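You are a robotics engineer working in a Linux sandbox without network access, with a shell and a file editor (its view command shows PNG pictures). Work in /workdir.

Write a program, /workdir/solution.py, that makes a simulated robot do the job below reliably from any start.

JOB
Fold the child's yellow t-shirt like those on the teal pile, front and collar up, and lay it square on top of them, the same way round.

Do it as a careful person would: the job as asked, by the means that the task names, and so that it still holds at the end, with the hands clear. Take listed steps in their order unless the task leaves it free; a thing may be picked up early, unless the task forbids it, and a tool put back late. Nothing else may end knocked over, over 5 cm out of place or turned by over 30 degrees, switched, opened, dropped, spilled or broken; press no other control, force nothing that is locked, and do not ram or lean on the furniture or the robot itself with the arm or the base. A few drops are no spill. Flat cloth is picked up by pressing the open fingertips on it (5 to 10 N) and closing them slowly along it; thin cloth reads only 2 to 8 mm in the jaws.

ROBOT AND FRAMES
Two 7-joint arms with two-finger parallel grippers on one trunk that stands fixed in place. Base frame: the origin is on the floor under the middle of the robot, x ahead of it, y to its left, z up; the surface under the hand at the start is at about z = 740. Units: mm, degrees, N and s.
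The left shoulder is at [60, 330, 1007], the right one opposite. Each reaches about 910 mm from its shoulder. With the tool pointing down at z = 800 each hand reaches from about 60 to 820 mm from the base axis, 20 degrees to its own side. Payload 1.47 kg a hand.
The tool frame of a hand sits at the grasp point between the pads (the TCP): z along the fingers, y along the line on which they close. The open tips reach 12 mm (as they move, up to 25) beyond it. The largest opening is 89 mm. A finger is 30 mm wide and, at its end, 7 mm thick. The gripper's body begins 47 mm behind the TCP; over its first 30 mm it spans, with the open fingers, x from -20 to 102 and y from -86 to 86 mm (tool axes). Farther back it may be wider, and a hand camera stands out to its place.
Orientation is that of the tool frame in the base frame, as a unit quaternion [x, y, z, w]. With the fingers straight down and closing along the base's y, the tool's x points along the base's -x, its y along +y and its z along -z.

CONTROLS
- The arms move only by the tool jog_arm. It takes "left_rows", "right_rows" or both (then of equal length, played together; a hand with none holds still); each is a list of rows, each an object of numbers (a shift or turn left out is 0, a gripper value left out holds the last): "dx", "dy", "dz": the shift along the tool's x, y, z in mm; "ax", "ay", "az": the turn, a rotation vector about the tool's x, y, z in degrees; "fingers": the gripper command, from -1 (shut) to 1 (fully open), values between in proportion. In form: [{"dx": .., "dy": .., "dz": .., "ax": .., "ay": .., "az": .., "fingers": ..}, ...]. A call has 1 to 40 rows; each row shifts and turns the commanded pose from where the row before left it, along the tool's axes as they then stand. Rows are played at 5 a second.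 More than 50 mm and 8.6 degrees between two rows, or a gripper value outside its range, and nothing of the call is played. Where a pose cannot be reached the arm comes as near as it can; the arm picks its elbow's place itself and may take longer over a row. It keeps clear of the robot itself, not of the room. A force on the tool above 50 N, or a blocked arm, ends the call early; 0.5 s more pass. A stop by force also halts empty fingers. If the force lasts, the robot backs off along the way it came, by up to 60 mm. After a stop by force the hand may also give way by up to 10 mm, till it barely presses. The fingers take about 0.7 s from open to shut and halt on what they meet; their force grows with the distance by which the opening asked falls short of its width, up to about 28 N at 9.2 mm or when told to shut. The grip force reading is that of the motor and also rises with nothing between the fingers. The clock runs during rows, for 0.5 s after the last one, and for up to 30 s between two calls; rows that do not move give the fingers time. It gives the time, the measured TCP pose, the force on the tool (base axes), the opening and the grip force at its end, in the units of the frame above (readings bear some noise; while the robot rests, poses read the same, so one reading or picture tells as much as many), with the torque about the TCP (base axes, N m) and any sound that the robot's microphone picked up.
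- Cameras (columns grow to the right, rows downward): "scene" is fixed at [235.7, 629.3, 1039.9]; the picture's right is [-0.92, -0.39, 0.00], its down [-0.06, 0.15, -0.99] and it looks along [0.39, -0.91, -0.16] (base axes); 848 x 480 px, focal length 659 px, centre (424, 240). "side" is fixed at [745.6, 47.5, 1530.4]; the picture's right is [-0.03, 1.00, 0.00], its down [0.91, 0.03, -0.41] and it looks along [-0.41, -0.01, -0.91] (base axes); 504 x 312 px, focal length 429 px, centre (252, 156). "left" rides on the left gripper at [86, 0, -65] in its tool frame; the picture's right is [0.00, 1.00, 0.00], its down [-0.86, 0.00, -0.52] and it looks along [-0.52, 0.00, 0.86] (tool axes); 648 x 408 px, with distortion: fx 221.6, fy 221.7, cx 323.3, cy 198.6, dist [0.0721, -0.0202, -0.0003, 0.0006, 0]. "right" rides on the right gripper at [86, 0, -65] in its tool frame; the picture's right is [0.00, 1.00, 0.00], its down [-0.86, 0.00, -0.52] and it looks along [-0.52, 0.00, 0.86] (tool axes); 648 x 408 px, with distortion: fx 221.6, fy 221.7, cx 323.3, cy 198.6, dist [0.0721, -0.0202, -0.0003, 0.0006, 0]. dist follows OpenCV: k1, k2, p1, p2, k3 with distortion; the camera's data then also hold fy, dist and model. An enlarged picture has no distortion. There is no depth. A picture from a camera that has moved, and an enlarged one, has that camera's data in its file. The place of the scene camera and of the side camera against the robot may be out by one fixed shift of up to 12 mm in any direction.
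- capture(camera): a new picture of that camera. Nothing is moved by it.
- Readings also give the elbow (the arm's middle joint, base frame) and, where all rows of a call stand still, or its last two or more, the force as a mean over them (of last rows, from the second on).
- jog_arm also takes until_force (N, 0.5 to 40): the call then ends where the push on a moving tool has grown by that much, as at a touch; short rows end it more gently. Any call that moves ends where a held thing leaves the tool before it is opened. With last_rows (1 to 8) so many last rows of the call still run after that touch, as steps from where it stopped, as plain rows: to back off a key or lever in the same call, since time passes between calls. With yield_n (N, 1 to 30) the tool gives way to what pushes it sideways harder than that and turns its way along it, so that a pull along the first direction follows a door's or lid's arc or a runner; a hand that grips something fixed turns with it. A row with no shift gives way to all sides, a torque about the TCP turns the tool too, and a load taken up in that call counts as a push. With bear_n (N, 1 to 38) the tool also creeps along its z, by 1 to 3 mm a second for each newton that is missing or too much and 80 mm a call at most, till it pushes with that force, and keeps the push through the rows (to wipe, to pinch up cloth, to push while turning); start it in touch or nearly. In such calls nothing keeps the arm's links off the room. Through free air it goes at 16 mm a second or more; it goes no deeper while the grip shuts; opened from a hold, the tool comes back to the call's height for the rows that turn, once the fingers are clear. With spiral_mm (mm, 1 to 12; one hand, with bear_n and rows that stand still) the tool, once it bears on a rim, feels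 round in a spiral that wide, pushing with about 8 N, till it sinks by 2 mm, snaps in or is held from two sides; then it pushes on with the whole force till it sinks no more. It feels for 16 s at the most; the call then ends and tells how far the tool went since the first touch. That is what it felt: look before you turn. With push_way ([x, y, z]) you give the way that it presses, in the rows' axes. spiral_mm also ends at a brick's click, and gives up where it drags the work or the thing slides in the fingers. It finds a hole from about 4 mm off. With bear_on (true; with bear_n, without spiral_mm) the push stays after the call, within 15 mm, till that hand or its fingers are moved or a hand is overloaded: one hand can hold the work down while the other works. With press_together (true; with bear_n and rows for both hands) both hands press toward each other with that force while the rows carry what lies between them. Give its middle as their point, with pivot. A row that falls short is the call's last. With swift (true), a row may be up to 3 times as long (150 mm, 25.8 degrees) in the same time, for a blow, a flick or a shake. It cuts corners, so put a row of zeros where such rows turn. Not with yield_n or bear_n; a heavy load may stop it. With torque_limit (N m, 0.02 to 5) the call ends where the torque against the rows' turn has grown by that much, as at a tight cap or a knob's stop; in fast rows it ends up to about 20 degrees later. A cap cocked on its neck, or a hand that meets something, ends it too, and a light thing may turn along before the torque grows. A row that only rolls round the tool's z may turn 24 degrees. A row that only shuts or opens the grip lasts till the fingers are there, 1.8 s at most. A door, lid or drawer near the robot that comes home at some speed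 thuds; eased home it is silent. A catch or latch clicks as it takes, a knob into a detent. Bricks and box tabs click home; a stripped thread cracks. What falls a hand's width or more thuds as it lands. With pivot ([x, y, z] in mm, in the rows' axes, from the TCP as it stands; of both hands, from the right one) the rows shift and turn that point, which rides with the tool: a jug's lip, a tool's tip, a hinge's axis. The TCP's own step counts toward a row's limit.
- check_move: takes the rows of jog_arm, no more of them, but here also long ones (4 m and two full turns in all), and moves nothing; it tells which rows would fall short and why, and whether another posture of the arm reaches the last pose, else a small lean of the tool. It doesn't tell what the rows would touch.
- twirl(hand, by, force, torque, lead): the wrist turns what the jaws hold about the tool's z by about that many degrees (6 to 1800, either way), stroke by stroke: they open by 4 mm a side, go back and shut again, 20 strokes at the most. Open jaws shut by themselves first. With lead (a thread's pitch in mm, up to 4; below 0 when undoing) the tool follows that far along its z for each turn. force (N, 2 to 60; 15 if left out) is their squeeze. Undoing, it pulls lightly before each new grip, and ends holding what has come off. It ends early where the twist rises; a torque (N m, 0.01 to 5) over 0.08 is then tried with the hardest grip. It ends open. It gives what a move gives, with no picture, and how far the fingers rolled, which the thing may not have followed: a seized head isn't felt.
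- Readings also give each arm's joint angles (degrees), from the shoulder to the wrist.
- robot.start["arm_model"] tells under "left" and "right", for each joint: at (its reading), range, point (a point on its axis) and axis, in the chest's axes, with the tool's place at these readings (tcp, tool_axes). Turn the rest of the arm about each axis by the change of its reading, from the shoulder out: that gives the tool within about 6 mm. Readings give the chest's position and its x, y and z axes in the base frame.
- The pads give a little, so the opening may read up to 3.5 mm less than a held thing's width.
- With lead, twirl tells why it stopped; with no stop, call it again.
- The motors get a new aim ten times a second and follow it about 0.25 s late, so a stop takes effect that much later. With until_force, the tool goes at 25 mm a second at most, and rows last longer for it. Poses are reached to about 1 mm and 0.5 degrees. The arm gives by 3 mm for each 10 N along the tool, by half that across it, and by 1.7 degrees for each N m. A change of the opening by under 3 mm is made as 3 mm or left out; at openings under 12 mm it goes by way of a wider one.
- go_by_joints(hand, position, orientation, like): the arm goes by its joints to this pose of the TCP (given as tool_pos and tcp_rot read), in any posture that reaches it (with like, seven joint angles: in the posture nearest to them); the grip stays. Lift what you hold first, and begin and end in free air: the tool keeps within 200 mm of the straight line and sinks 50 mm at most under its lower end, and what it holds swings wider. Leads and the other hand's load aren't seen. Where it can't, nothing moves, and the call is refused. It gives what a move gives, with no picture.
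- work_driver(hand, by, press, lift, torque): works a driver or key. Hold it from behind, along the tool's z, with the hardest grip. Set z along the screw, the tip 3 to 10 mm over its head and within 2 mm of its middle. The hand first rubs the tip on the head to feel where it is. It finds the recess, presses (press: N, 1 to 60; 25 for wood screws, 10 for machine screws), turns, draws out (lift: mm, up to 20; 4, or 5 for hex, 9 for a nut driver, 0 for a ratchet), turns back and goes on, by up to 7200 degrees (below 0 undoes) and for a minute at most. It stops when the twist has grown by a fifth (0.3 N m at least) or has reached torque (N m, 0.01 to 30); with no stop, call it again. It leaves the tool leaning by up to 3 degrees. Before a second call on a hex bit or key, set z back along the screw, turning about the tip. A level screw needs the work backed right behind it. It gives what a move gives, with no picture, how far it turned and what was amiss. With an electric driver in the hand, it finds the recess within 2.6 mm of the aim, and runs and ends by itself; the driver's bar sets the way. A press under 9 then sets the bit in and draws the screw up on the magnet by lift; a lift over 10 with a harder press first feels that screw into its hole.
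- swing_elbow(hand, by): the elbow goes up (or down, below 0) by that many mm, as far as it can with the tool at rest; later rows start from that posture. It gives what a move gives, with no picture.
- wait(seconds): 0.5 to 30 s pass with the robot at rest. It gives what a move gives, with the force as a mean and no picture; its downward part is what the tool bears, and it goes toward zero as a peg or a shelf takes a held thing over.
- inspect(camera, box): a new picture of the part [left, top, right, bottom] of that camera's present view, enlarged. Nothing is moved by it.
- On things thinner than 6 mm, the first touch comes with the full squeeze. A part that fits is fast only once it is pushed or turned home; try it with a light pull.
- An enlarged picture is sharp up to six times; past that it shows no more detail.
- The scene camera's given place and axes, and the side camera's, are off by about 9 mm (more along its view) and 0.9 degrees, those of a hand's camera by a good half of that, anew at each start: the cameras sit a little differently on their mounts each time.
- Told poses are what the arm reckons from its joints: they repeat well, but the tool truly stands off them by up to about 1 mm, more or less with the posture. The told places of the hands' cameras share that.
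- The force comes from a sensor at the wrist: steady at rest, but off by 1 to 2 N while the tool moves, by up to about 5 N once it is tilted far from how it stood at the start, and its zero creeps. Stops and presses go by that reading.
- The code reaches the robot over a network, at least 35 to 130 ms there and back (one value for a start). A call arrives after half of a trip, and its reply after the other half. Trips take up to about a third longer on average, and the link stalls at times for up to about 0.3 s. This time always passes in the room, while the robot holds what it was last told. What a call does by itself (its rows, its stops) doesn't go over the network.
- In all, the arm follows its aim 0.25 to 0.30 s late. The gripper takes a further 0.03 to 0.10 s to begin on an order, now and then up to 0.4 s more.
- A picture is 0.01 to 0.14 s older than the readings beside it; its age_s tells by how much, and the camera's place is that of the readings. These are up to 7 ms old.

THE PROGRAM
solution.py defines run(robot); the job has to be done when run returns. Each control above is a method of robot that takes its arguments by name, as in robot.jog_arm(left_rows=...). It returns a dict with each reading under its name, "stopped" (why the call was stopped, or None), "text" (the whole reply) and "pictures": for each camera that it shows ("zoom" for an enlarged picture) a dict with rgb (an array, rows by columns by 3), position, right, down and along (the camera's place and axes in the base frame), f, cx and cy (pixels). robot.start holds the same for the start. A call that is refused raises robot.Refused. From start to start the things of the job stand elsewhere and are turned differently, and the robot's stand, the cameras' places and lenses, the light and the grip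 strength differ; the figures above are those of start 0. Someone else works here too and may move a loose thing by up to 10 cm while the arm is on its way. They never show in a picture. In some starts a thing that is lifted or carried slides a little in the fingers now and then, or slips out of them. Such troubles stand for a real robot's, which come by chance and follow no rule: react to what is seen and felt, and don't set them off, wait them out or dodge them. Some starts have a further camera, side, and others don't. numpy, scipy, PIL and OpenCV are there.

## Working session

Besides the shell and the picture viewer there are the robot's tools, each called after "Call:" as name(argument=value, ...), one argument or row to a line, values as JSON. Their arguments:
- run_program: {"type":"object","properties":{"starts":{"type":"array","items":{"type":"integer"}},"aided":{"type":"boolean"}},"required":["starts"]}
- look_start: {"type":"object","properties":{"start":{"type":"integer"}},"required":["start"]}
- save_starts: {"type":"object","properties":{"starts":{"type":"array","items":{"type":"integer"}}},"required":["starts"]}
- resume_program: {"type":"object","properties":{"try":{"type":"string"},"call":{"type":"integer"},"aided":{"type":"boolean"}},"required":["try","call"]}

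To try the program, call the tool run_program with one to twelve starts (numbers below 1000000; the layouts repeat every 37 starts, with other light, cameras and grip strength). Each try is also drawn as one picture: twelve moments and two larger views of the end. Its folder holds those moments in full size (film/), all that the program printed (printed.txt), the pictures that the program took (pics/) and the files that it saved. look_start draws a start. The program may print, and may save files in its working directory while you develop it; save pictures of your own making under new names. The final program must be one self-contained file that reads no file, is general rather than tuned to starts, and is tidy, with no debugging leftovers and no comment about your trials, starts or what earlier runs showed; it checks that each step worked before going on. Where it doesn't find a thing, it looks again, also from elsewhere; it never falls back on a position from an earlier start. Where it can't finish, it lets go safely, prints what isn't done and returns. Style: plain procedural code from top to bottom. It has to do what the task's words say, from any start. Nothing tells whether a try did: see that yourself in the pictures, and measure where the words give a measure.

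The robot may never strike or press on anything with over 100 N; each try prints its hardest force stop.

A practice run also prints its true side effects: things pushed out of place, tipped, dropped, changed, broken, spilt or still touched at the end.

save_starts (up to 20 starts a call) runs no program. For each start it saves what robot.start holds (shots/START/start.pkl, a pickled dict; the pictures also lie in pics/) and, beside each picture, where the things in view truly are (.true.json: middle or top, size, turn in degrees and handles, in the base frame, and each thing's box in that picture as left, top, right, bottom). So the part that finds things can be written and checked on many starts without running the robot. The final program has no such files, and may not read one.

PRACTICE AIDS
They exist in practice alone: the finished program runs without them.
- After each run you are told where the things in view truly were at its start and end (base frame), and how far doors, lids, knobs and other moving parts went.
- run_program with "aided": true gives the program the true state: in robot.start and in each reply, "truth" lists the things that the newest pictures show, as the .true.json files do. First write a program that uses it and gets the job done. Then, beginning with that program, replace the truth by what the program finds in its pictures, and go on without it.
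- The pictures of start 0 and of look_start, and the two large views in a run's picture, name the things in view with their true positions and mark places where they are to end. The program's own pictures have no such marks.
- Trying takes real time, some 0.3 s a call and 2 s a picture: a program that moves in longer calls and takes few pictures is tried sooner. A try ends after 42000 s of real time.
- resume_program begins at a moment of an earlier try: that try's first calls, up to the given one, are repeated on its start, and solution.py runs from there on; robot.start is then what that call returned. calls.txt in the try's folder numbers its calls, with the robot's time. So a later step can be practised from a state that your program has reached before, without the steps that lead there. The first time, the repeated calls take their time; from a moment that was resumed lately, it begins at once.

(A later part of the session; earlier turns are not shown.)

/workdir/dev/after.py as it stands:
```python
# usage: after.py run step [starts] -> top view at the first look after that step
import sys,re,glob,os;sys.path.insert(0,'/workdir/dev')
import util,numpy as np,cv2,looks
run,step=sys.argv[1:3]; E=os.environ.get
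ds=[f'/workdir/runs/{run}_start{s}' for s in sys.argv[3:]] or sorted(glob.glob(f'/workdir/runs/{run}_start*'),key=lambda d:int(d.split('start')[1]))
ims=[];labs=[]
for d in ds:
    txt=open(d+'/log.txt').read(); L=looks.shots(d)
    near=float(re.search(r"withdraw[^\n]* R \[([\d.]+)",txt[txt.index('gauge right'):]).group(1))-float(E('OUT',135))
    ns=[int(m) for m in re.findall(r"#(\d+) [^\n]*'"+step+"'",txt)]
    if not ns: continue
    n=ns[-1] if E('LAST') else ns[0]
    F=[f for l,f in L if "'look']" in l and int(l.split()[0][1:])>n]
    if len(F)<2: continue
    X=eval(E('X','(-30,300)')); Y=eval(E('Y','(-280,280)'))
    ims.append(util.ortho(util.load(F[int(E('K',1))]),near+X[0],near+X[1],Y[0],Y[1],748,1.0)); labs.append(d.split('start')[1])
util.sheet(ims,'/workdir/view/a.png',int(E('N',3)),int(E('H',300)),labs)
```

View /workdir/view/b.png

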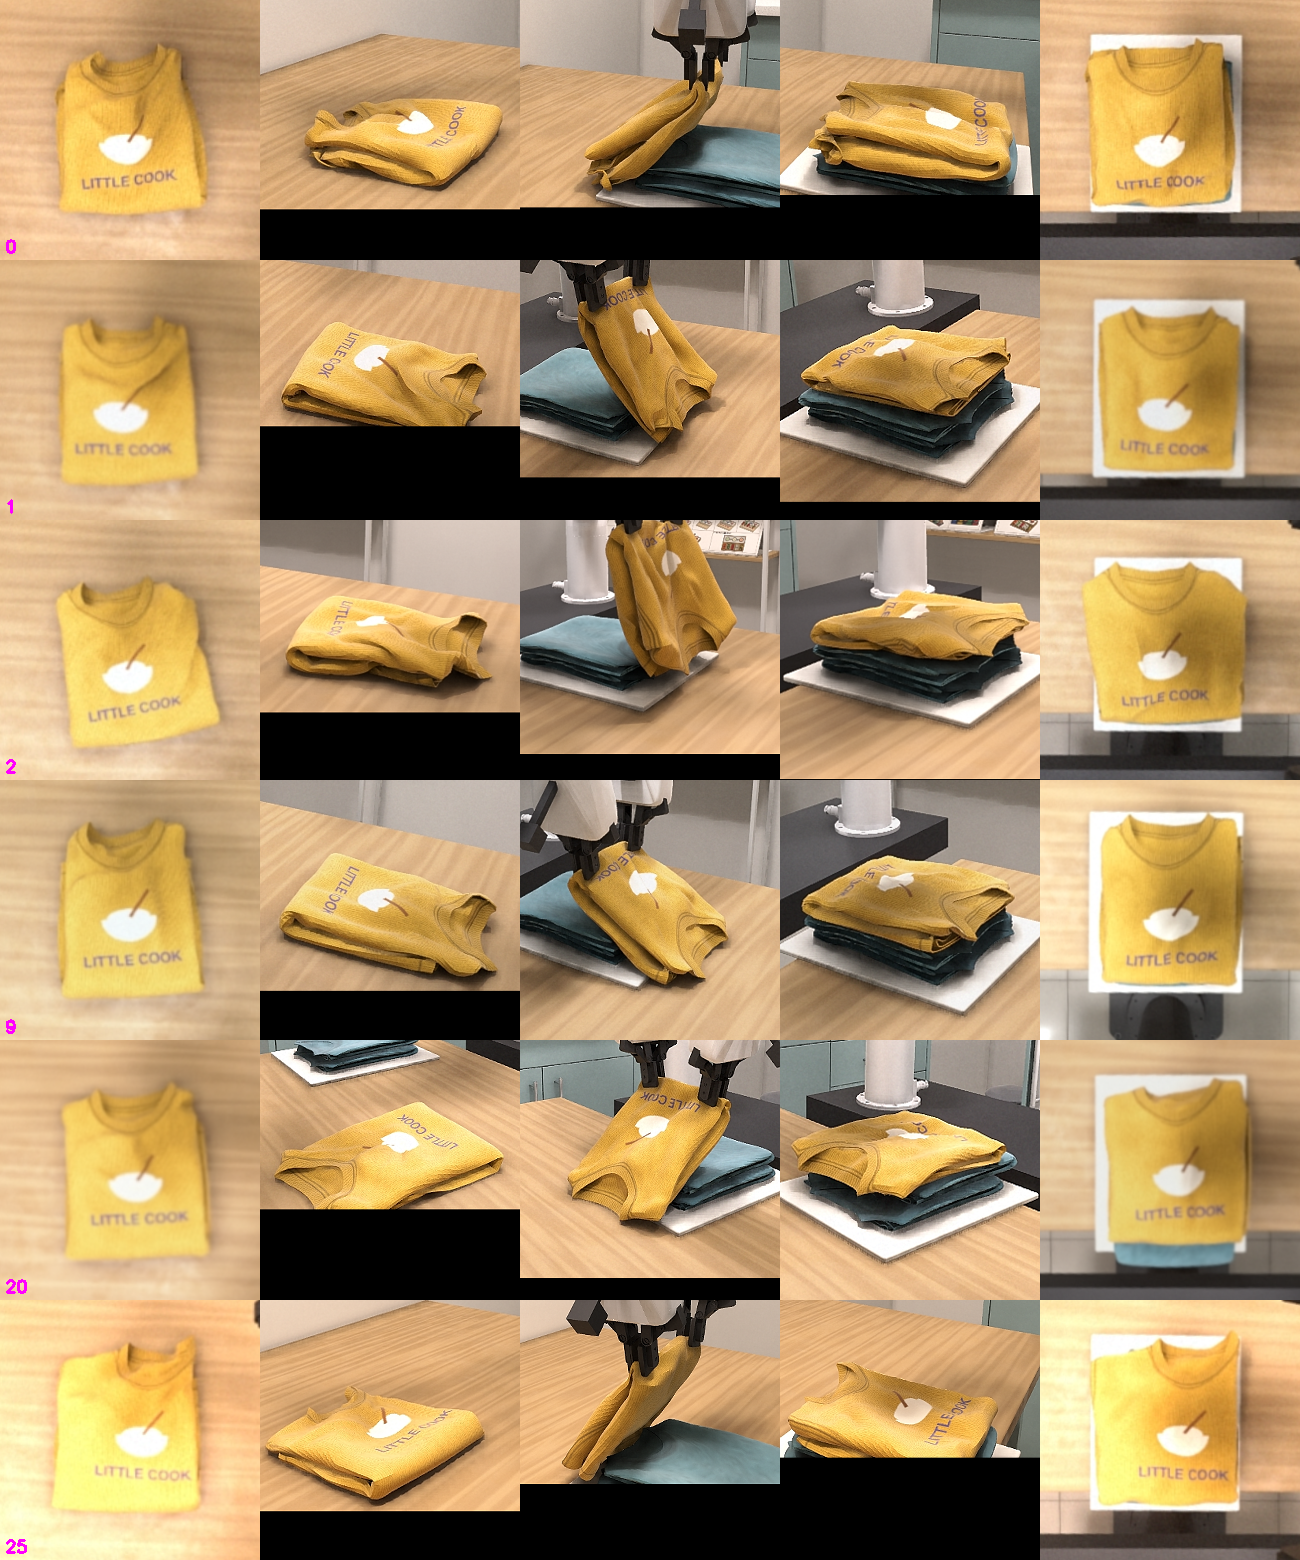

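View /workdir/view/c.png

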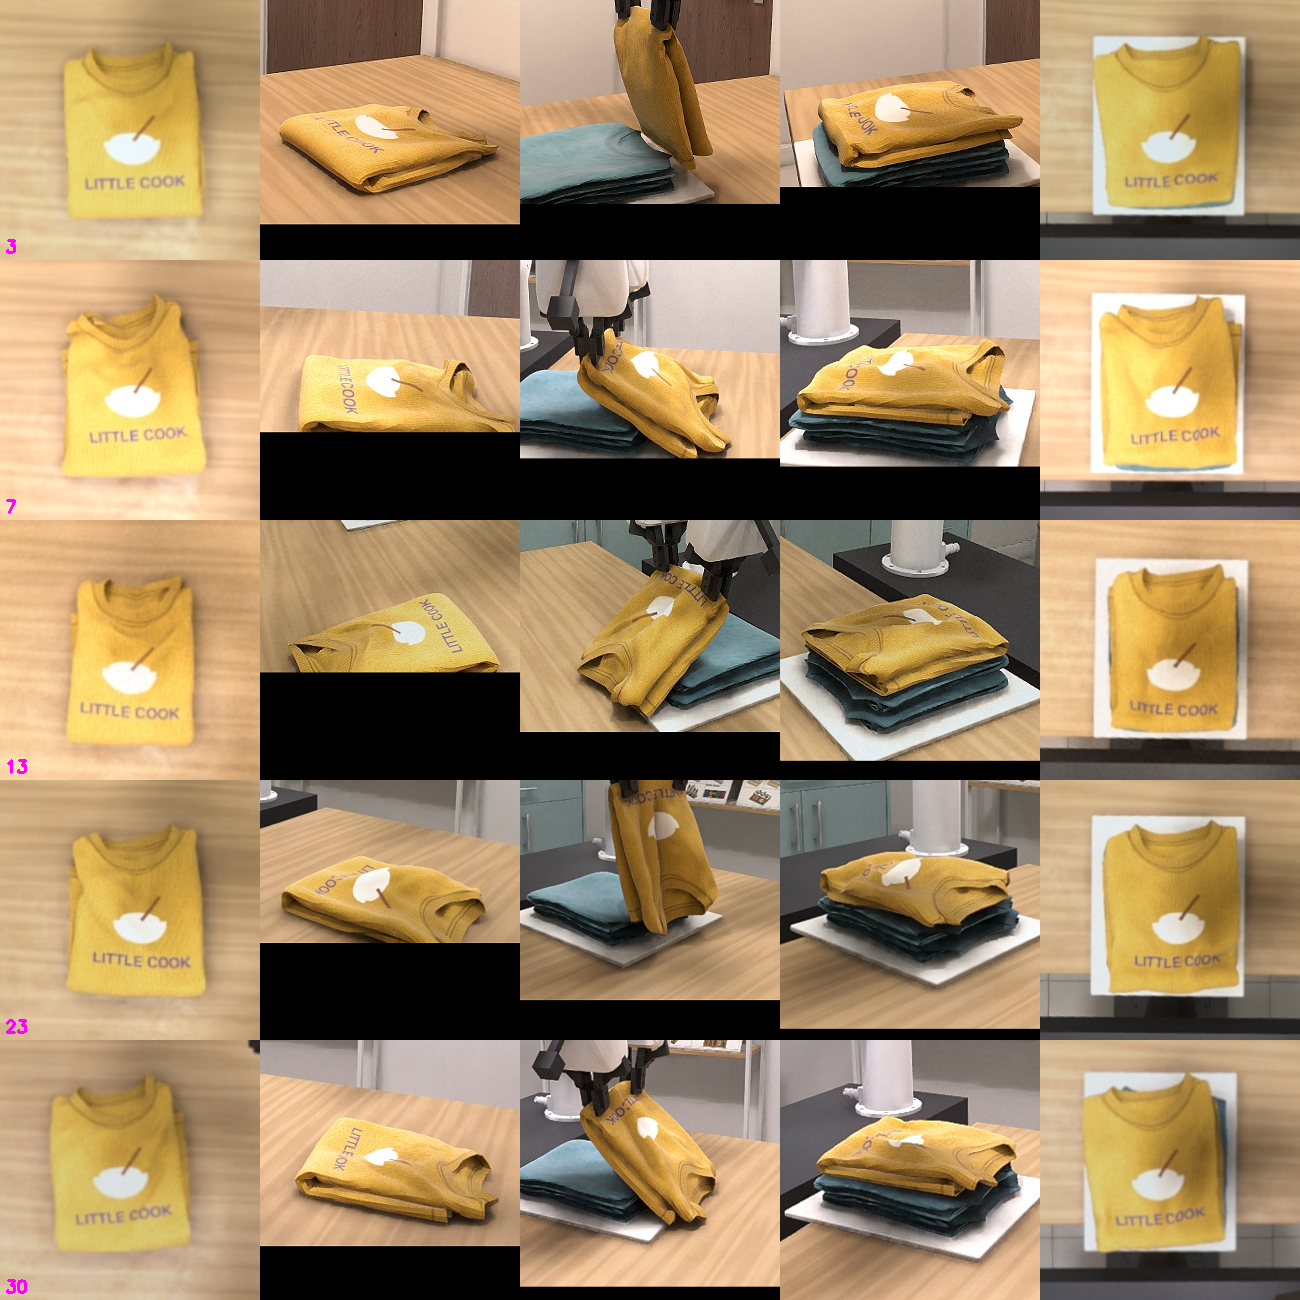

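View /workdir/view/a.png

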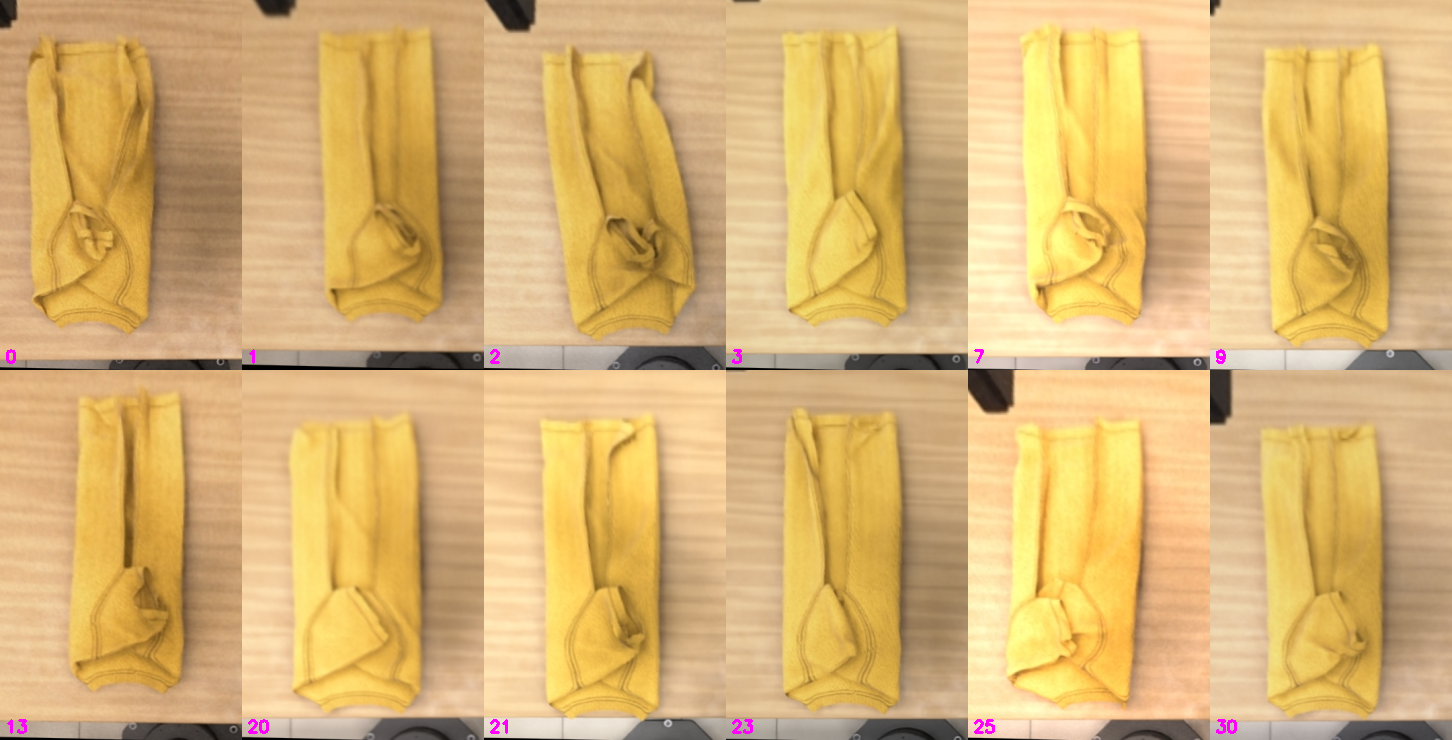

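```bash
cd /workdir; ls runs/014_start1/pics | tail -4; grep -l "held thing" runs/*/log.txt | head; for s in 0 1 2 3 7 9 13 20 21 23 25 30; do echo == $s; d=runs/014_start$s; grep "^neck\|^first fold\|^strip\|^packet\|^view {" $d/log.txt | tail -5 | cut -c1-130 | tr '\n' ';' | sed 's/middle: //g;s/axis: //g'; echo; grep -A0 "'pinch'" $d/log.txt | grep -v capture | awk '{print $5, $10, $18}' | tr -d "']" | grep -v "w2[0-9]\|w3[0-9]\|w4[0-9]" | tr '\n' ';'; echo; done
```

```text
147_right.json
147_right.png
160_right.json
160_right.png
runs/006_start0/log.txt
runs/009_start2/log.txt
runs/013_start0/log.txt
runs/013_start1/log.txt
runs/013_start21/log.txt
runs/013_start25/log.txt
runs/014_start3/log.txt
== 0
view {[666.3 37.3], [-1.000 0.018], width: 291.6, length: 423.3, misfit: 1.7};neck [245.2 35.1] 1.1 [-1.000 -0.005] [-1.000 0.018];first fold -0.006 84.0 4.1 80.6;strip {[463.1 40.0], [1.000 0.000], length: 431.1, width: 175.0};packet {[609.6 41.3], [0.989 0.146], length: 228.0, width: 185.0};
  ;  ;hang_by w2.3 w2.3;  ;  ;  ;unfold_collar w3.9 w1.6;  ;  ;  ;fold_side w5.2 w2.1;  ;  ;  ;fold_side w3.6 w4.7;  ;  ;  ;fold_in_half w3.6 w2.9;  ;  ;  ;lay_on_pile w8.3 w8.1;
== 1
view {[669.8 -8.9], [-1.000 0.004], width: 306.8, length: 425.6, misfit: 3.6};neck [248.3 -6.1] 0.896 [-1.000 0.007] [-1.000 0.004];first fold 0.002 91.7 1.2 89.4;strip {[467.7 -20.1], [0.999 0.040], length: 433.6, width: 169.0};packet {[611.4 -16.4], [1.000 0.012], length: 228.0, width: 179.0};
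  ;  ;hang_by w2.3 w5.1;  ;  ;  ;unfold_collar w4.3 w2.7;  ;  ;  ;fold_side w3.9 w1.6;  ;  ;  ;fold_side w3.1 w4.3;  ;  ;  ;fold_in_half w3.1 w6.2;  ;  ;  ;lay_on_pile w8.6 w8.6;
== 2
view {[693.0 3.2], [-1.000 -0.021], width: 309.0, length: 432.3, misfit: 2.2};neck [261.1 -7.9] 4.0 [-1.000 -0.026] [-1.000 -0.021];first fold 0.040 88.9 7.2 98.9;strip {[491.6 -18.1], [0.984 0.176], length: 443.8, width: 192.0};packet {[641.0 10.7], [0.985 0.173], length: 237.0, width: 186.0};
  ;  ;hang_by w2.5 w3.1;  ;  ;  ;unfold_collar w2.8 w2.8;  ;  ;  ;fold_side w3.1 w2.8;  ;  ;  ;fold_side w2.8 w3.1;  ;  ;  ;fold_in_half w2.0 w6.4;  ;  ;  ;lay_on_pile w3.6 w5.9;
== 3
view {[668.8 2.0], [-1.000 -0.015], width: 320.9, length: 431.6, misfit: 2.7};neck [238.4 -3.5] 0.726 [-1.000 -0.013] [-1.000 -0.015];first fold 0.016 80.0 2.4 82.8;strip {[465.4 3.3], [1.000 0.028], length: 431.8, width: 167.0};packet {[612.0 5.2], [0.998 0.070], length: 229.8, width: 179.0};
  ;  ;hang_by w1.6 w4.0;  ;  ;  ;unfold_collar w3.2 w3.2;  ;  ;  ;fold_side w2.4 w2.4;  ;  ;  ;fold_side w3.6 w3.2;  ;  ;  ;fold_in_half w5.6 w5.2;  ;  ;  ;lay_on_pile w8.0 w6.4;
== 7
view {[667.7 0.506], [-0.999 -0.037], width: 296.2, length: 417.5, misfit: 3.0};neck [253.7 -7.7] 1.5 [-1.000 -0.020] [-0.999 -0.037];first fold 0.017 78.6 2.5 87.8;strip {[471.5 3.0], [0.999 0.033], length: 431.2, width: 173.0};packet {[622.5 7.5], [0.998 0.057], length: 223.0, width: 176.0};
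  ;  ;hang_by w2.3 w2.9;  ;  ;  ;unfold_collar w2.9 w3.2;  ;  ;  ;fold_side w4.0 w2.9;  ;  ;  ;fold_side w3.2 w3.6;  ;  ;  ;fold_in_half w8.5 w2.9;  ;  ;  ;lay_on_pile w7.9 w7.2;
== 9
view {[730.8 -2.4], [-1.000 0.016], width: 309.3, length: 434.0, misfit: 2.6};neck [297.8 -4.7] 0.967 [-1.000 -0.005] [-1.000 0.016];first fold 0.022 83.5 1.4 84.8;strip {[530.3 -2.1], [1.000 0.030], length: 438.0, width: 177.0};packet {[682.7 5.2], [-0.999 -0.052], length: 229.5, width: 183.0};
  ;  ;hang_by w2.0 w2.3;  ;  ;  ;unfold_collar w4.3 w2.3;  ;  ;  ;fold_side w3.3 w2.3;  ;  ;  ;fold_side w2.6 w2.6;  ;  ;  ;fold_in_half w2.6 w7.3;  ;  ;  ;lay_on_pile w7.9 w7.9;
== 13
view {[672.0 -4.7], [-0.999 -0.038], width: 311.6, length: 429.9, misfit: 2.1};neck [246.8 -7.1] 1.0 [-1.000 -0.006] [-0.999 -0.038];first fold -0.009 86.2 2.4 79.5;strip {[470.7 -8.7], [-1.000 0.021], length: 435.4, width: 159.0};packet {[612.5 -12.4], [-0.999 0.042], length: 227.0, width: 163.0};
  ;  ;hang_by w2.5 w2.5;  ;  ;  ;unfold_collar w4.4 w2.1;  ;  ;  ;fold_side w4.0 w4.4;  ;  ;  ;fold_side w2.1 w4.4;  ;  ;  ;fold_in_half w6.8 w3.6;  ;  ;  ;lay_on_pile w7.6 w8.0;
== 20
view {[682.9 2.4], [-1.000 -0.010], width: 311.6, length: 427.4, misfit: 5.0};neck [257.4 -2.7] 1.4 [-1.000 -0.012] [-1.000 -0.010];first fold -0.008 83.8 2.6 79.6;strip {[482.8 5.2], [1.000 0.020], length: 434.0, width: 185.0};packet {[635.0 8.4], [1.000 0.027], length: 231.3, width: 185.0};
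  ;  ;hang_by w2.3 w5.3;  ;  ;  ;unfold_collar w2.3 w3.3;  ;  ;  ;fold_side w4.3 w3.3;  ;  ;  ;fold_side w2.6 w3.3;  ;  ;  ;fold_in_half w3.3 w7.3;  ;  ;  ;lay_on_pile w7.9 w7.9;
== 21
view {[609.9 -15.9], [-1.000 0.027], width: 303.8, length: 292.8, misfit: 3.0};view {[724.3 3.6], [-1.000 0.006], width: 308.1, length: 430.6, misfit: 1.6};neck [293.8 -2.8] 0.753 [-1.000 -0.015] [-1.000 0.006];first fold 0.010 79.4 1.6 78.8;strip {[518.6 2.3], [1.000 0.013], length: 432.0, width: 163.0};
  ;  ;hang_by w2.0 w2.4;  ;  ;  ;unfold_collar w3.6 w3.6;  ;  ;  ;fold_side w3.2 w3.2;  ;  ;  ;fold_side w3.6 w3.2;  ;  ;  ;fold_in_half w0.0 w6.4;
== 23
view {[686.0 1.9], [-1.000 0.025], width: 309.5, length: 426.5, misfit: 3.7};neck [259.3 -0.310] 1.2 [-1.000 -0.005] [-1.000 0.025];first fold 0.006 80.0 2.1 77.4;strip {[484.0 5.9], [1.000 -0.003], length: 433.5, width: 170.0};packet {[626.0 5.5], [-1.000 -0.024], length: 218.0, width: 173.0};
  ;  ;hang_by w2.4 w4.9;  ;  ;  ;unfold_collar w2.7 w4.3;  ;  ;  ;fold_side w4.1 w2.4;  ;  ;  ;fold_side w3.2 w3.5;  ;  ;  ;fold_in_half w5.7 w1.9;  ;  ;  ;lay_on_pile w7.6 w7.6;
== 25
view {[680.9 0.806], [-0.999 -0.046], width: 313.3, length: 419.3, misfit: 2.6};neck [270.7 17.1] 2.0 [-0.999 0.040] [-0.999 -0.046];first fold -0.015 87.7 2.8 99.6;strip {[488.8 16.4], [-0.999 0.038], length: 432.0, width: 186.0};packet {[636.0 12.9], [-1.000 -0.004], length: 229.0, width: 193.0};
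  ;  ;hang_by w2.3 w2.3;  ;  ;  ;unfold_collar w2.9 w2.9;  ;  ;  ;fold_side w3.6 w3.2;  ;  ;  ;fold_side w2.9 w2.3;  ;  ;  ;fold_in_half w6.5 w5.6;  ;  ;  ;lay_on_pile w7.9 w7.9;
== 30
view {[677.4 1.8], [-1.000 0.011], width: 309.4, length: 423.8, misfit: 1.7};neck [253.8 -6.4] 1.1 [-1.000 -0.019] [-1.000 0.011];first fold 0.012 77.2 3.0 83.2;strip {[476.8 0.896], [1.000 0.026], length: 433.0, width: 161.0};packet {[618.9 7.9], [0.997 0.083], length: 223.5, width: 170.0};
  ;  ;hang_by w1.9 w2.4;  ;  ;  ;unfold_collar w6.5 w5.9;  ;  ;  ;fold_side w4.1 w3.5;  ;  ;  ;fold_side w1.9 w3.2;  ;  ;  ;fold_in_half w6.8 w3.2;  ;  ;  ;lay_on_pile w8.4 w7.3;
```

```bash
cd /workdir; rm -f view/a.png; X="(-30,520)" N=6 H=240 python dev/after.py 014 unfold_collar; cp view/a.png view/b.png; X="(-30,520)" N=6 H=240 python dev/after.py 014 fold_side; python -c "
import cv2,numpy as np
cv2.imwrite('view/a.png',np.vstack([cv2.imread('view/b.png'),cv2.imread('view/a.png')]))"
```

```text
(no output)
```

View /workdir/view/a.png

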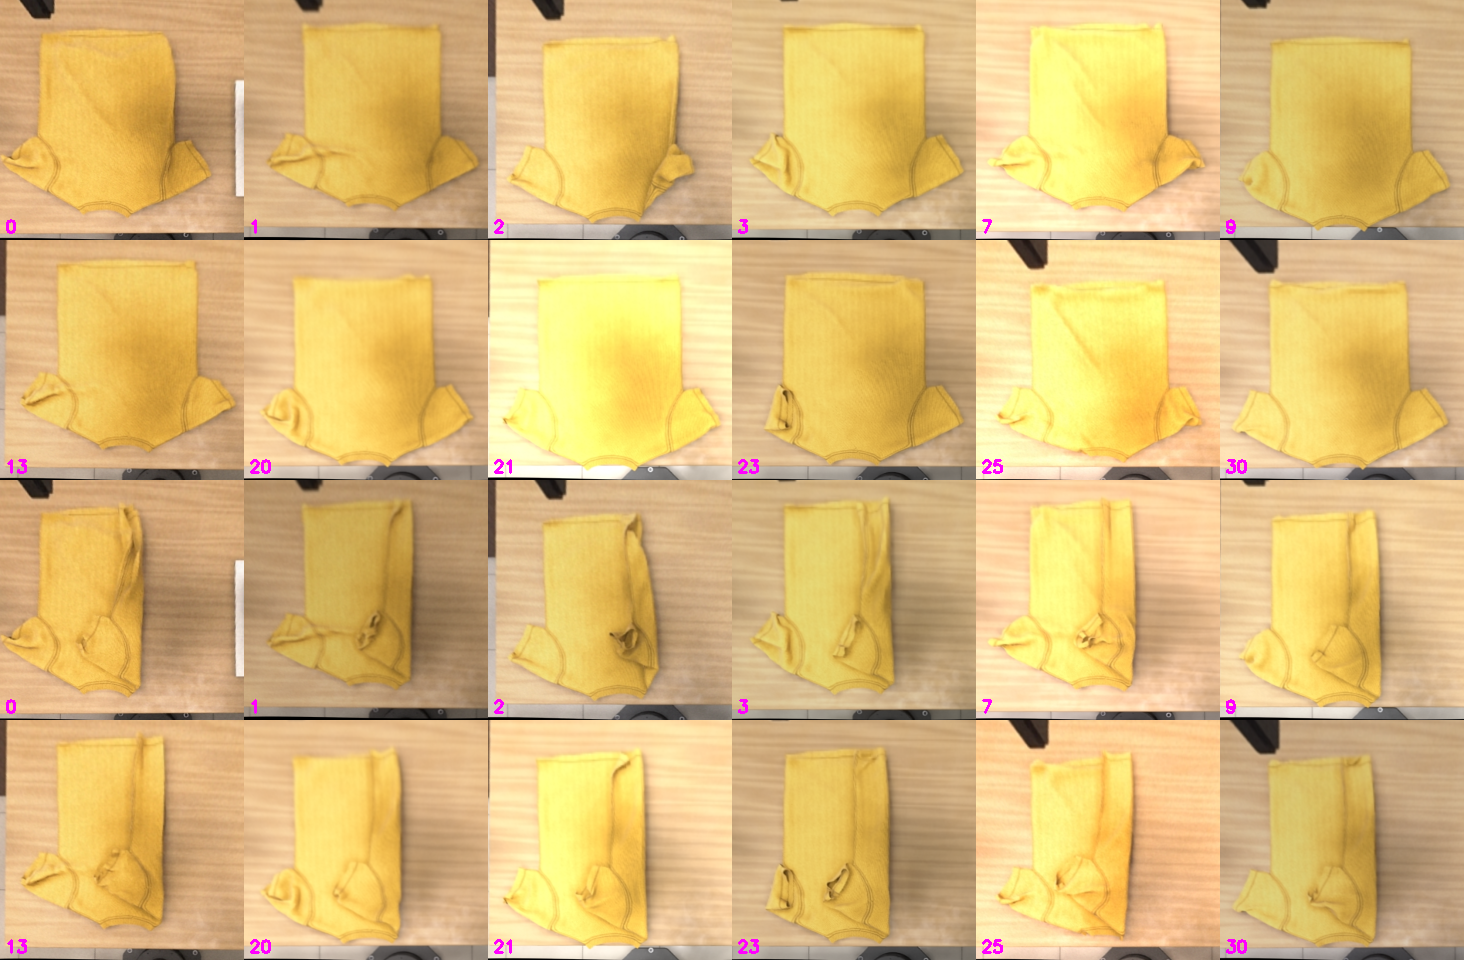

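```bash
cd /workdir && wc -l src/*.py dev/*.py && cat src/a_core.py
```

```text
  303 src/a_core.py
  189 src/b_see.py
  212 src/c_hands.py
  200 src/d_fold.py
   17 dev/after.py
    9 dev/build.py
   21 dev/cal1.py
   75 dev/cal2.py
   10 dev/dry.py
   18 dev/e1.py
   33 dev/e2.py
   27 dev/e3.py
   50 dev/e4.py
   33 dev/e5.py
   14 dev/ed.py
   18 dev/flap.py
   20 dev/hang.py
   29 dev/kin.py
   12 dev/kin2.py
  113 dev/lib0.py
   32 dev/looks.py
   19 dev/pk.py
   11 dev/seg1.py
   10 dev/survey.py
   16 dev/survey2.py
   15 dev/t1.py
   19 dev/t2.py
   19 dev/t3.py
   18 dev/t4.py
   11 dev/t5.py
   23 dev/tl.py
   16 dev/tr.py
   40 dev/util.py
   16 dev/v1.py
   59 dev/wrap.py
 1727 total
"""Spread a crumpled t-shirt, fold it like those on the pile and lay it on top of them.

Lengths are in mm and angles in degrees. Points on the table are (x, y) in the base frame and
heights are counted from the table top. A hand's place is that of its fingertips.
"""
import cv2
import numpy as np
from scipy import ndimage
from scipy.optimize import least_squares
from scipy.spatial.transform import Rotation

HANDS = ("left", "right")
SIDE = {"left": 1, "right": -1}
SHOULDER = {"left": np.array([60.0, 330.0]), "right": np.array([60.0, -330.0])}
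OPEN = 89.0                  # widest opening
TIP = 24.3                   # fingertips beyond the TCP at small openings
LENS = np.array([86.0, 0.0, -65.0])   # a hand camera's nominal place in the tool frame
CELL = 2.0                   # mesh of the top views
MAP_X, MAP_Y = np.arange(100, 1000, CELL), np.arange(-860, 620, CELL)

S = {}                       # the robot, its last readings and what has been measured


class Setback(Exception):
    """A step did not work; the shirt has to be looked at afresh."""


# ---------------------------------------------------------------- geometry

def unit(v):
    return np.asarray(v, float) / np.linalg.norm(v)


def left_of(v):
    return np.array([-v[1], v[0]])


def bearing(v):
    return np.degrees(np.arctan2(v[1], v[0]))


def heading(angle):
    return np.array([np.cos(np.radians(angle)), np.sin(np.radians(angle))])


def fit_line(t, value):
    """Slope, offset and typical misfit of a straight line, unmoved by a few strays."""
    keep = np.ones(len(t), bool)
    for _ in range(3):
        slope, offset = np.polyfit(t[keep], value[keep], 1)
        misfit = np.abs(value - slope * t - offset)
        keep = misfit <= max(2.0, np.percentile(misfit, 75))
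    return slope, offset, np.percentile(misfit, 85)


# ---------------------------------------------------------------- arms

def call(name, **arguments):
    reply = getattr(S["robot"], name)(**arguments)
    S["read"].update(reply)
    return reply


def reading(hand, name):
    return np.array(S["read"][f"{hand}_{name}"], float)


def attitude(yaw, lean):
    """Fingers down, closing along y turned by yaw, then tilted so that they point toward lean."""
    tilt = Rotation.from_rotvec([lean[1], -lean[0], 0], degrees=True)
    return tilt * Rotation.from_euler("z", yaw, degrees=True) * Rotation.from_quat([0, 1, 0, 0])


def tool_pose(hand, pose):
    turn = attitude(pose["yaw"], pose["lean"])
    tip = np.array([*pose["at"], S["table"][hand] + pose["up"]])
    return tip - turn.apply([0, 0, TIP]), turn


def adopt_reading(hand):
    """Take the measured pose as the commanded one."""
    pose, turn = S["pose"][hand], Rotation.from_quat(reading(hand, "tcp_rot"))
    along = turn.apply([0, 0, 1])
    tip = reading(hand, "tool_pos") + TIP * along
    lean = along[:2] / np.sinc(np.arccos(-along[2].clip(-1, 1)) / np.pi) * 180 / np.pi
    twist = (attitude(pose["yaw"], lean).inv() * turn).as_rotvec(degrees=True)[2]
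    S["pose"][hand] = dict(pose, at=tip[:2], up=tip[2] - S["table"][hand], lean=lean, yaw=pose["yaw"] - twist)


def blend(a, b, share):
    return {key: a[key] + (np.asarray(b[key], float) - a[key]) * share for key in a}


def move(ways, step=45.0, rows=1, **options):
    """Lead the hands together through their waypoints; tells whether they got to the end.

    A waypoint gives any of at, up, yaw, lean and gap; what it leaves out stays. Each leg takes
    at least `rows` rows (or the waypoint's own "rows") of at most `step` mm.
    """
    poses = {hand: [S["pose"][hand]] for hand in ways}
    for leg in zip(*ways.values()):
        count, ends = rows, {}
        for hand, waypoint in zip(ways, leg):
            start = poses[hand][-1]
            ends[hand] = {key: np.asarray(waypoint.get(key, start[key]), float) for key in start}
            shift = np.linalg.norm(tool_pose(hand, ends[hand])[0] - tool_pose(hand, start)[0])
            turn = np.hypot(ends[hand]["yaw"] - start["yaw"], np.linalg.norm(ends[hand]["lean"] - start["lean"]))
            turn /= 20.0 if shift < 1e-6 and not np.any(start["lean"]) else 8.0
            count = max(count, waypoint.get("rows", 1), int(np.ceil(max(shift / step, turn))))
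        for hand in ways:
            start = poses[hand][-1]
            poses[hand] += [blend(start, ends[hand], (i + 1) / count) for i in range(count)]
    total = len(next(iter(poses.values()))) - 1
    for first in range(0, total, 40):
        last, played = min(first + 40, total), {}
        for hand in ways:
            played[f"{hand}_rows"] = []
            for a, b in zip(poses[hand][first:last], poses[hand][first + 1:last + 1]):
                (p, turn_p), (q, turn_q) = tool_pose(hand, a), tool_pose(hand, b)
                values = [*turn_p.inv().apply(q - p), *(turn_p.inv() * turn_q).as_rotvec(degrees=True),
                          np.clip(2 * b["gap"] / OPEN - 1, -1, 1)]
                played[f"{hand}_rows"].append(dict(zip(("dx", "dy", "dz", "ax", "ay", "az", "fingers"), map(float, values))))
        stopped = call("jog_arm", **played, **options)["stopped"]
        arrived = not stopped
        for hand in ways:
            S["pose"][hand] = poses[hand][last]
            place, turn = tool_pose(hand, S["pose"][hand])
            astray = np.linalg.norm(reading(hand, "tool_pos") - place)
            askew = np.degrees((turn.inv() * Rotation.from_quat(reading(hand, "tcp_rot"))).magnitude())
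            if askew > 4 or astray > 15 and "bear_n" not in options:
                arrived = False
            if not arrived or "bear_n" in options or reading(hand, "wrist_force")[2] < 2:
                adopt_reading(hand)
        if not arrived:
            return False
    return True


def go(ways, **options):
    if not move(ways, **options):
        raise Setback("the way is blocked")


def yaw_for(hand, closing, point, near):
    """The yaw within the wrist's range at this point that closes along `closing`, nearest to `near`."""
    outward = SIDE[hand] * bearing(point - SHOULDER[hand])
    choices = bearing(closing) - 90 + 180 * np.arange(-3, 4)
    choices = [yaw for yaw in choices if 8 < SIDE[hand] * yaw - outward < 350]
    return min(choices, key=lambda yaw: abs(yaw - near))


def within_reach(hand, at, up, lean=(0.0, 0.0), toward=None):
    """A waypoint with the least further lean (outward, unless told) that lets the arm reach it.

    The height is that of the fingertips' lowest corner.
    """
    outward = at - SHOULDER[hand]
    toward = unit(outward) if toward is None else toward * np.sign(toward @ outward)
    for angle in range(60):
        tilt = lean + angle * toward
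        wrist = np.array([*outward, S["table"][hand] + up - 1007]) - attitude(0, tilt).apply([0, 0, 271])
        if np.linalg.norm(wrist) < 699:
            break
    return {"at": at, "up": up + 15 * np.sin(np.radians(np.linalg.norm(tilt))), "lean": tilt}


def reset_posture(hand, pose):
    """Go to a pose in free air with the elbow straight up."""
    place, turn = tool_pose(hand, pose)
    inward = -SIDE[hand] * bearing(pose["at"] - SHOULDER[hand])
    like = [inward, 0, 0, 100, 0, 80, inward + SIDE[hand] * pose["yaw"] - 180]
    try:
        call("go_by_joints", hand=hand, position=place.tolist(), orientation=turn.as_quat().tolist(),
             like=[float(angle) for angle in like])
    except S["robot"].Refused:
        return False
    S["pose"][hand]["yaw"] = pose["yaw"]
    adopt_reading(hand)
    return True


# ---------------------------------------------------------------- cameras

def shoot(hand):
    """A picture from a hand's camera, with its pose corrected by the measured mount."""
    camera = dict(call("capture", camera=hand)["pictures"][hand])
    tool = Rotation.from_quat(reading(hand, "tcp_rot"))
    shift, roll = S["mount"][hand]
    camera["position"] = camera["position"] + tool.apply(shift)
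    for axis in ("right", "down", "along"):
        camera[axis] = Rotation.from_rotvec(tool.apply(roll)).apply(camera[axis])
    camera.update(hand=hand, tool=tool, tcp=reading(hand, "tool_pos"), gap=float(reading(hand, "gripper_width")))
    return camera


def project(camera, points):
    offset = np.asarray(points, float) - camera["position"]
    depth = np.maximum(offset @ camera["along"], 1e-3)
    x, y = offset @ camera["right"] / depth, offset @ camera["down"] / depth
    k1, k2, p1, p2, k3 = camera["dist"]
    r2 = np.minimum(x * x + y * y, 3.2)
    scale = 1 + k1 * r2 + k2 * r2 ** 2 + k3 * r2 ** 3
    x, y = (x * scale + 2 * p1 * x * y + p2 * (r2 + 2 * x * x), y * scale + p1 * (r2 + 2 * y * y) + 2 * p2 * x * y)
    return np.stack([camera["cx"] - 0.5 + camera["f"] * x, camera["cy"] - 0.5 + camera["fy"] * y], -1)


def project_from_tool(camera, points):
    return project(camera, camera["tcp"] + camera["tool"].apply(np.array(points, float)))


def measure_mount(hand):
    """Find how the camera sits on the hand from where the open fingertips show against the table."""
    S["mount"][hand] = (np.zeros(3), np.zeros(3))
    camera = shoot(hand)
    corners = [[15, side * (camera["gap"] / 2 + 4.2), 9.9] for side in (-1, 1)]
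    seen = []
    for pixel in project_from_tool(camera, corners):
        left, top = pixel.astype(int) - [34, 28]
        window = cv2.resize(camera["rgb"][top:top + 68, left:left + 68].max(2).astype(np.float32), None, fx=4, fy=4)
        dark, bright = np.percentile(window, [3, 60])
        finger = largest_blob(opened(window < dark + 0.35 * (bright - dark), 14))
        row = np.argmax(finger.sum(1) >= 24)
        if row == 0 or row > 240 or finger[row + 4].sum() > 90:
            return False
        column = np.nonzero(finger[row + 2:row + 6])[1].mean()
        seen.append([left + (column + 0.5) / 4 - 0.5, top + (row + 0.5) / 4 - 0.5])
    sight = unit([15, 0, 9.9] - LENS)

    def misfit(error):
        moved = LENS + Rotation.from_rotvec(-error[3] * sight).apply(corners - LENS - error[:3])
        return (project_from_tool(camera, moved) - seen).ravel()

    error = least_squares(misfit, np.zeros(4)).x
    if np.linalg.norm(error[:3]) > 22 or abs(error[3]) > 0.035:
        return False
    S["mount"][hand] = (error[:3], error[3] * sight)
    return True


def clear_view(camera):
    """The pixels that the hand's own fingers do not hide."""
    clear = np.ones(camera["rgb"].shape[:2], np.uint8)
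    half = camera["gap"] / 2
    tip = TIP if half < 25 else TIP - (half - 25) * 0.6
    for side in (-1, 1):
        box = [[x, side * (half + y), z] for x in (-17, 17)
               for y, z in ((-2, tip + 2), (10, tip + 2), (-2, tip - 45), (24, tip - 45), (-12, -50), (45, -50))]
        cv2.fillConvexPoly(clear, cv2.convexHull(project_from_tool(camera, box).astype(np.int32)), 0)
    clear[int(0.83 * len(clear)):] = 0
    return cv2.erode(clear, np.ones((5, 5), np.uint8))


def sample(camera, points, up):
    """The colours that a camera sees at these places and heights, and which of them it sees."""
    height = np.broadcast_to(S["table"][camera["hand"]] + up, points.shape[:-1])
    pixel = project(camera, np.dstack([points, height])).astype(np.float32)
    colour = cv2.remap(cv2.GaussianBlur(camera["rgb"].astype(np.float32), (0, 0), 0.7), pixel, None, cv2.INTER_LINEAR)
    return colour + 2, cv2.remap(clear_view(camera), pixel, None, cv2.INTER_NEAREST) > 0


def map_points():
    return np.stack(np.meshgrid(MAP_X, MAP_Y, indexing="ij"), -1)


def patch(origin, axis, along, across):
    """A mesh of points: rows along the axis, columns across it to its left."""
    return origin + along[:, None, None] * axis + across[None, :, None] * left_of(axis)


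def cut(field, points):
    """A top view's values at these points."""
    cell = ((points - [MAP_X[0], MAP_Y[0]]) / CELL)[..., ::-1].astype(np.float32)
    return cv2.remap(field.astype(np.float32), cell, None, cv2.INTER_LINEAR)


def largest_blob(mask):
    labels, count = ndimage.label(mask)
    return labels == 1 + np.argmax(np.bincount(labels.ravel())[1:]) if count else mask


def disc(radius):
    size = 2 * int(round(radius / CELL)) + 1
    return cv2.getStructuringElement(cv2.MORPH_ELLIPSE, (size, size))


def opened(mask, radius):
    return cv2.morphologyEx(mask.astype(np.uint8), cv2.MORPH_OPEN, disc(radius)) > 0


def closed(mask, radius):
    return cv2.morphologyEx(mask.astype(np.uint8), cv2.MORPH_CLOSE, disc(radius)) > 0


def outline(mask):
    contour = max(cv2.findContours(mask.astype(np.uint8), cv2.RETR_EXTERNAL, cv2.CHAIN_APPROX_NONE)[0], key=len)
    return contour[:, 0, ::-1] * CELL + [MAP_X[0], MAP_Y[0]]


def spans(mask, scale):
    """For each row of a mask its first and last place on that scale; NaN for an empty row."""
    some = np.where(mask.any(1), 1.0, np.nan)
    return some * scale[mask.argmax(1)], some * scale[::-1][mask[:, ::-1].argmax(1)]
```

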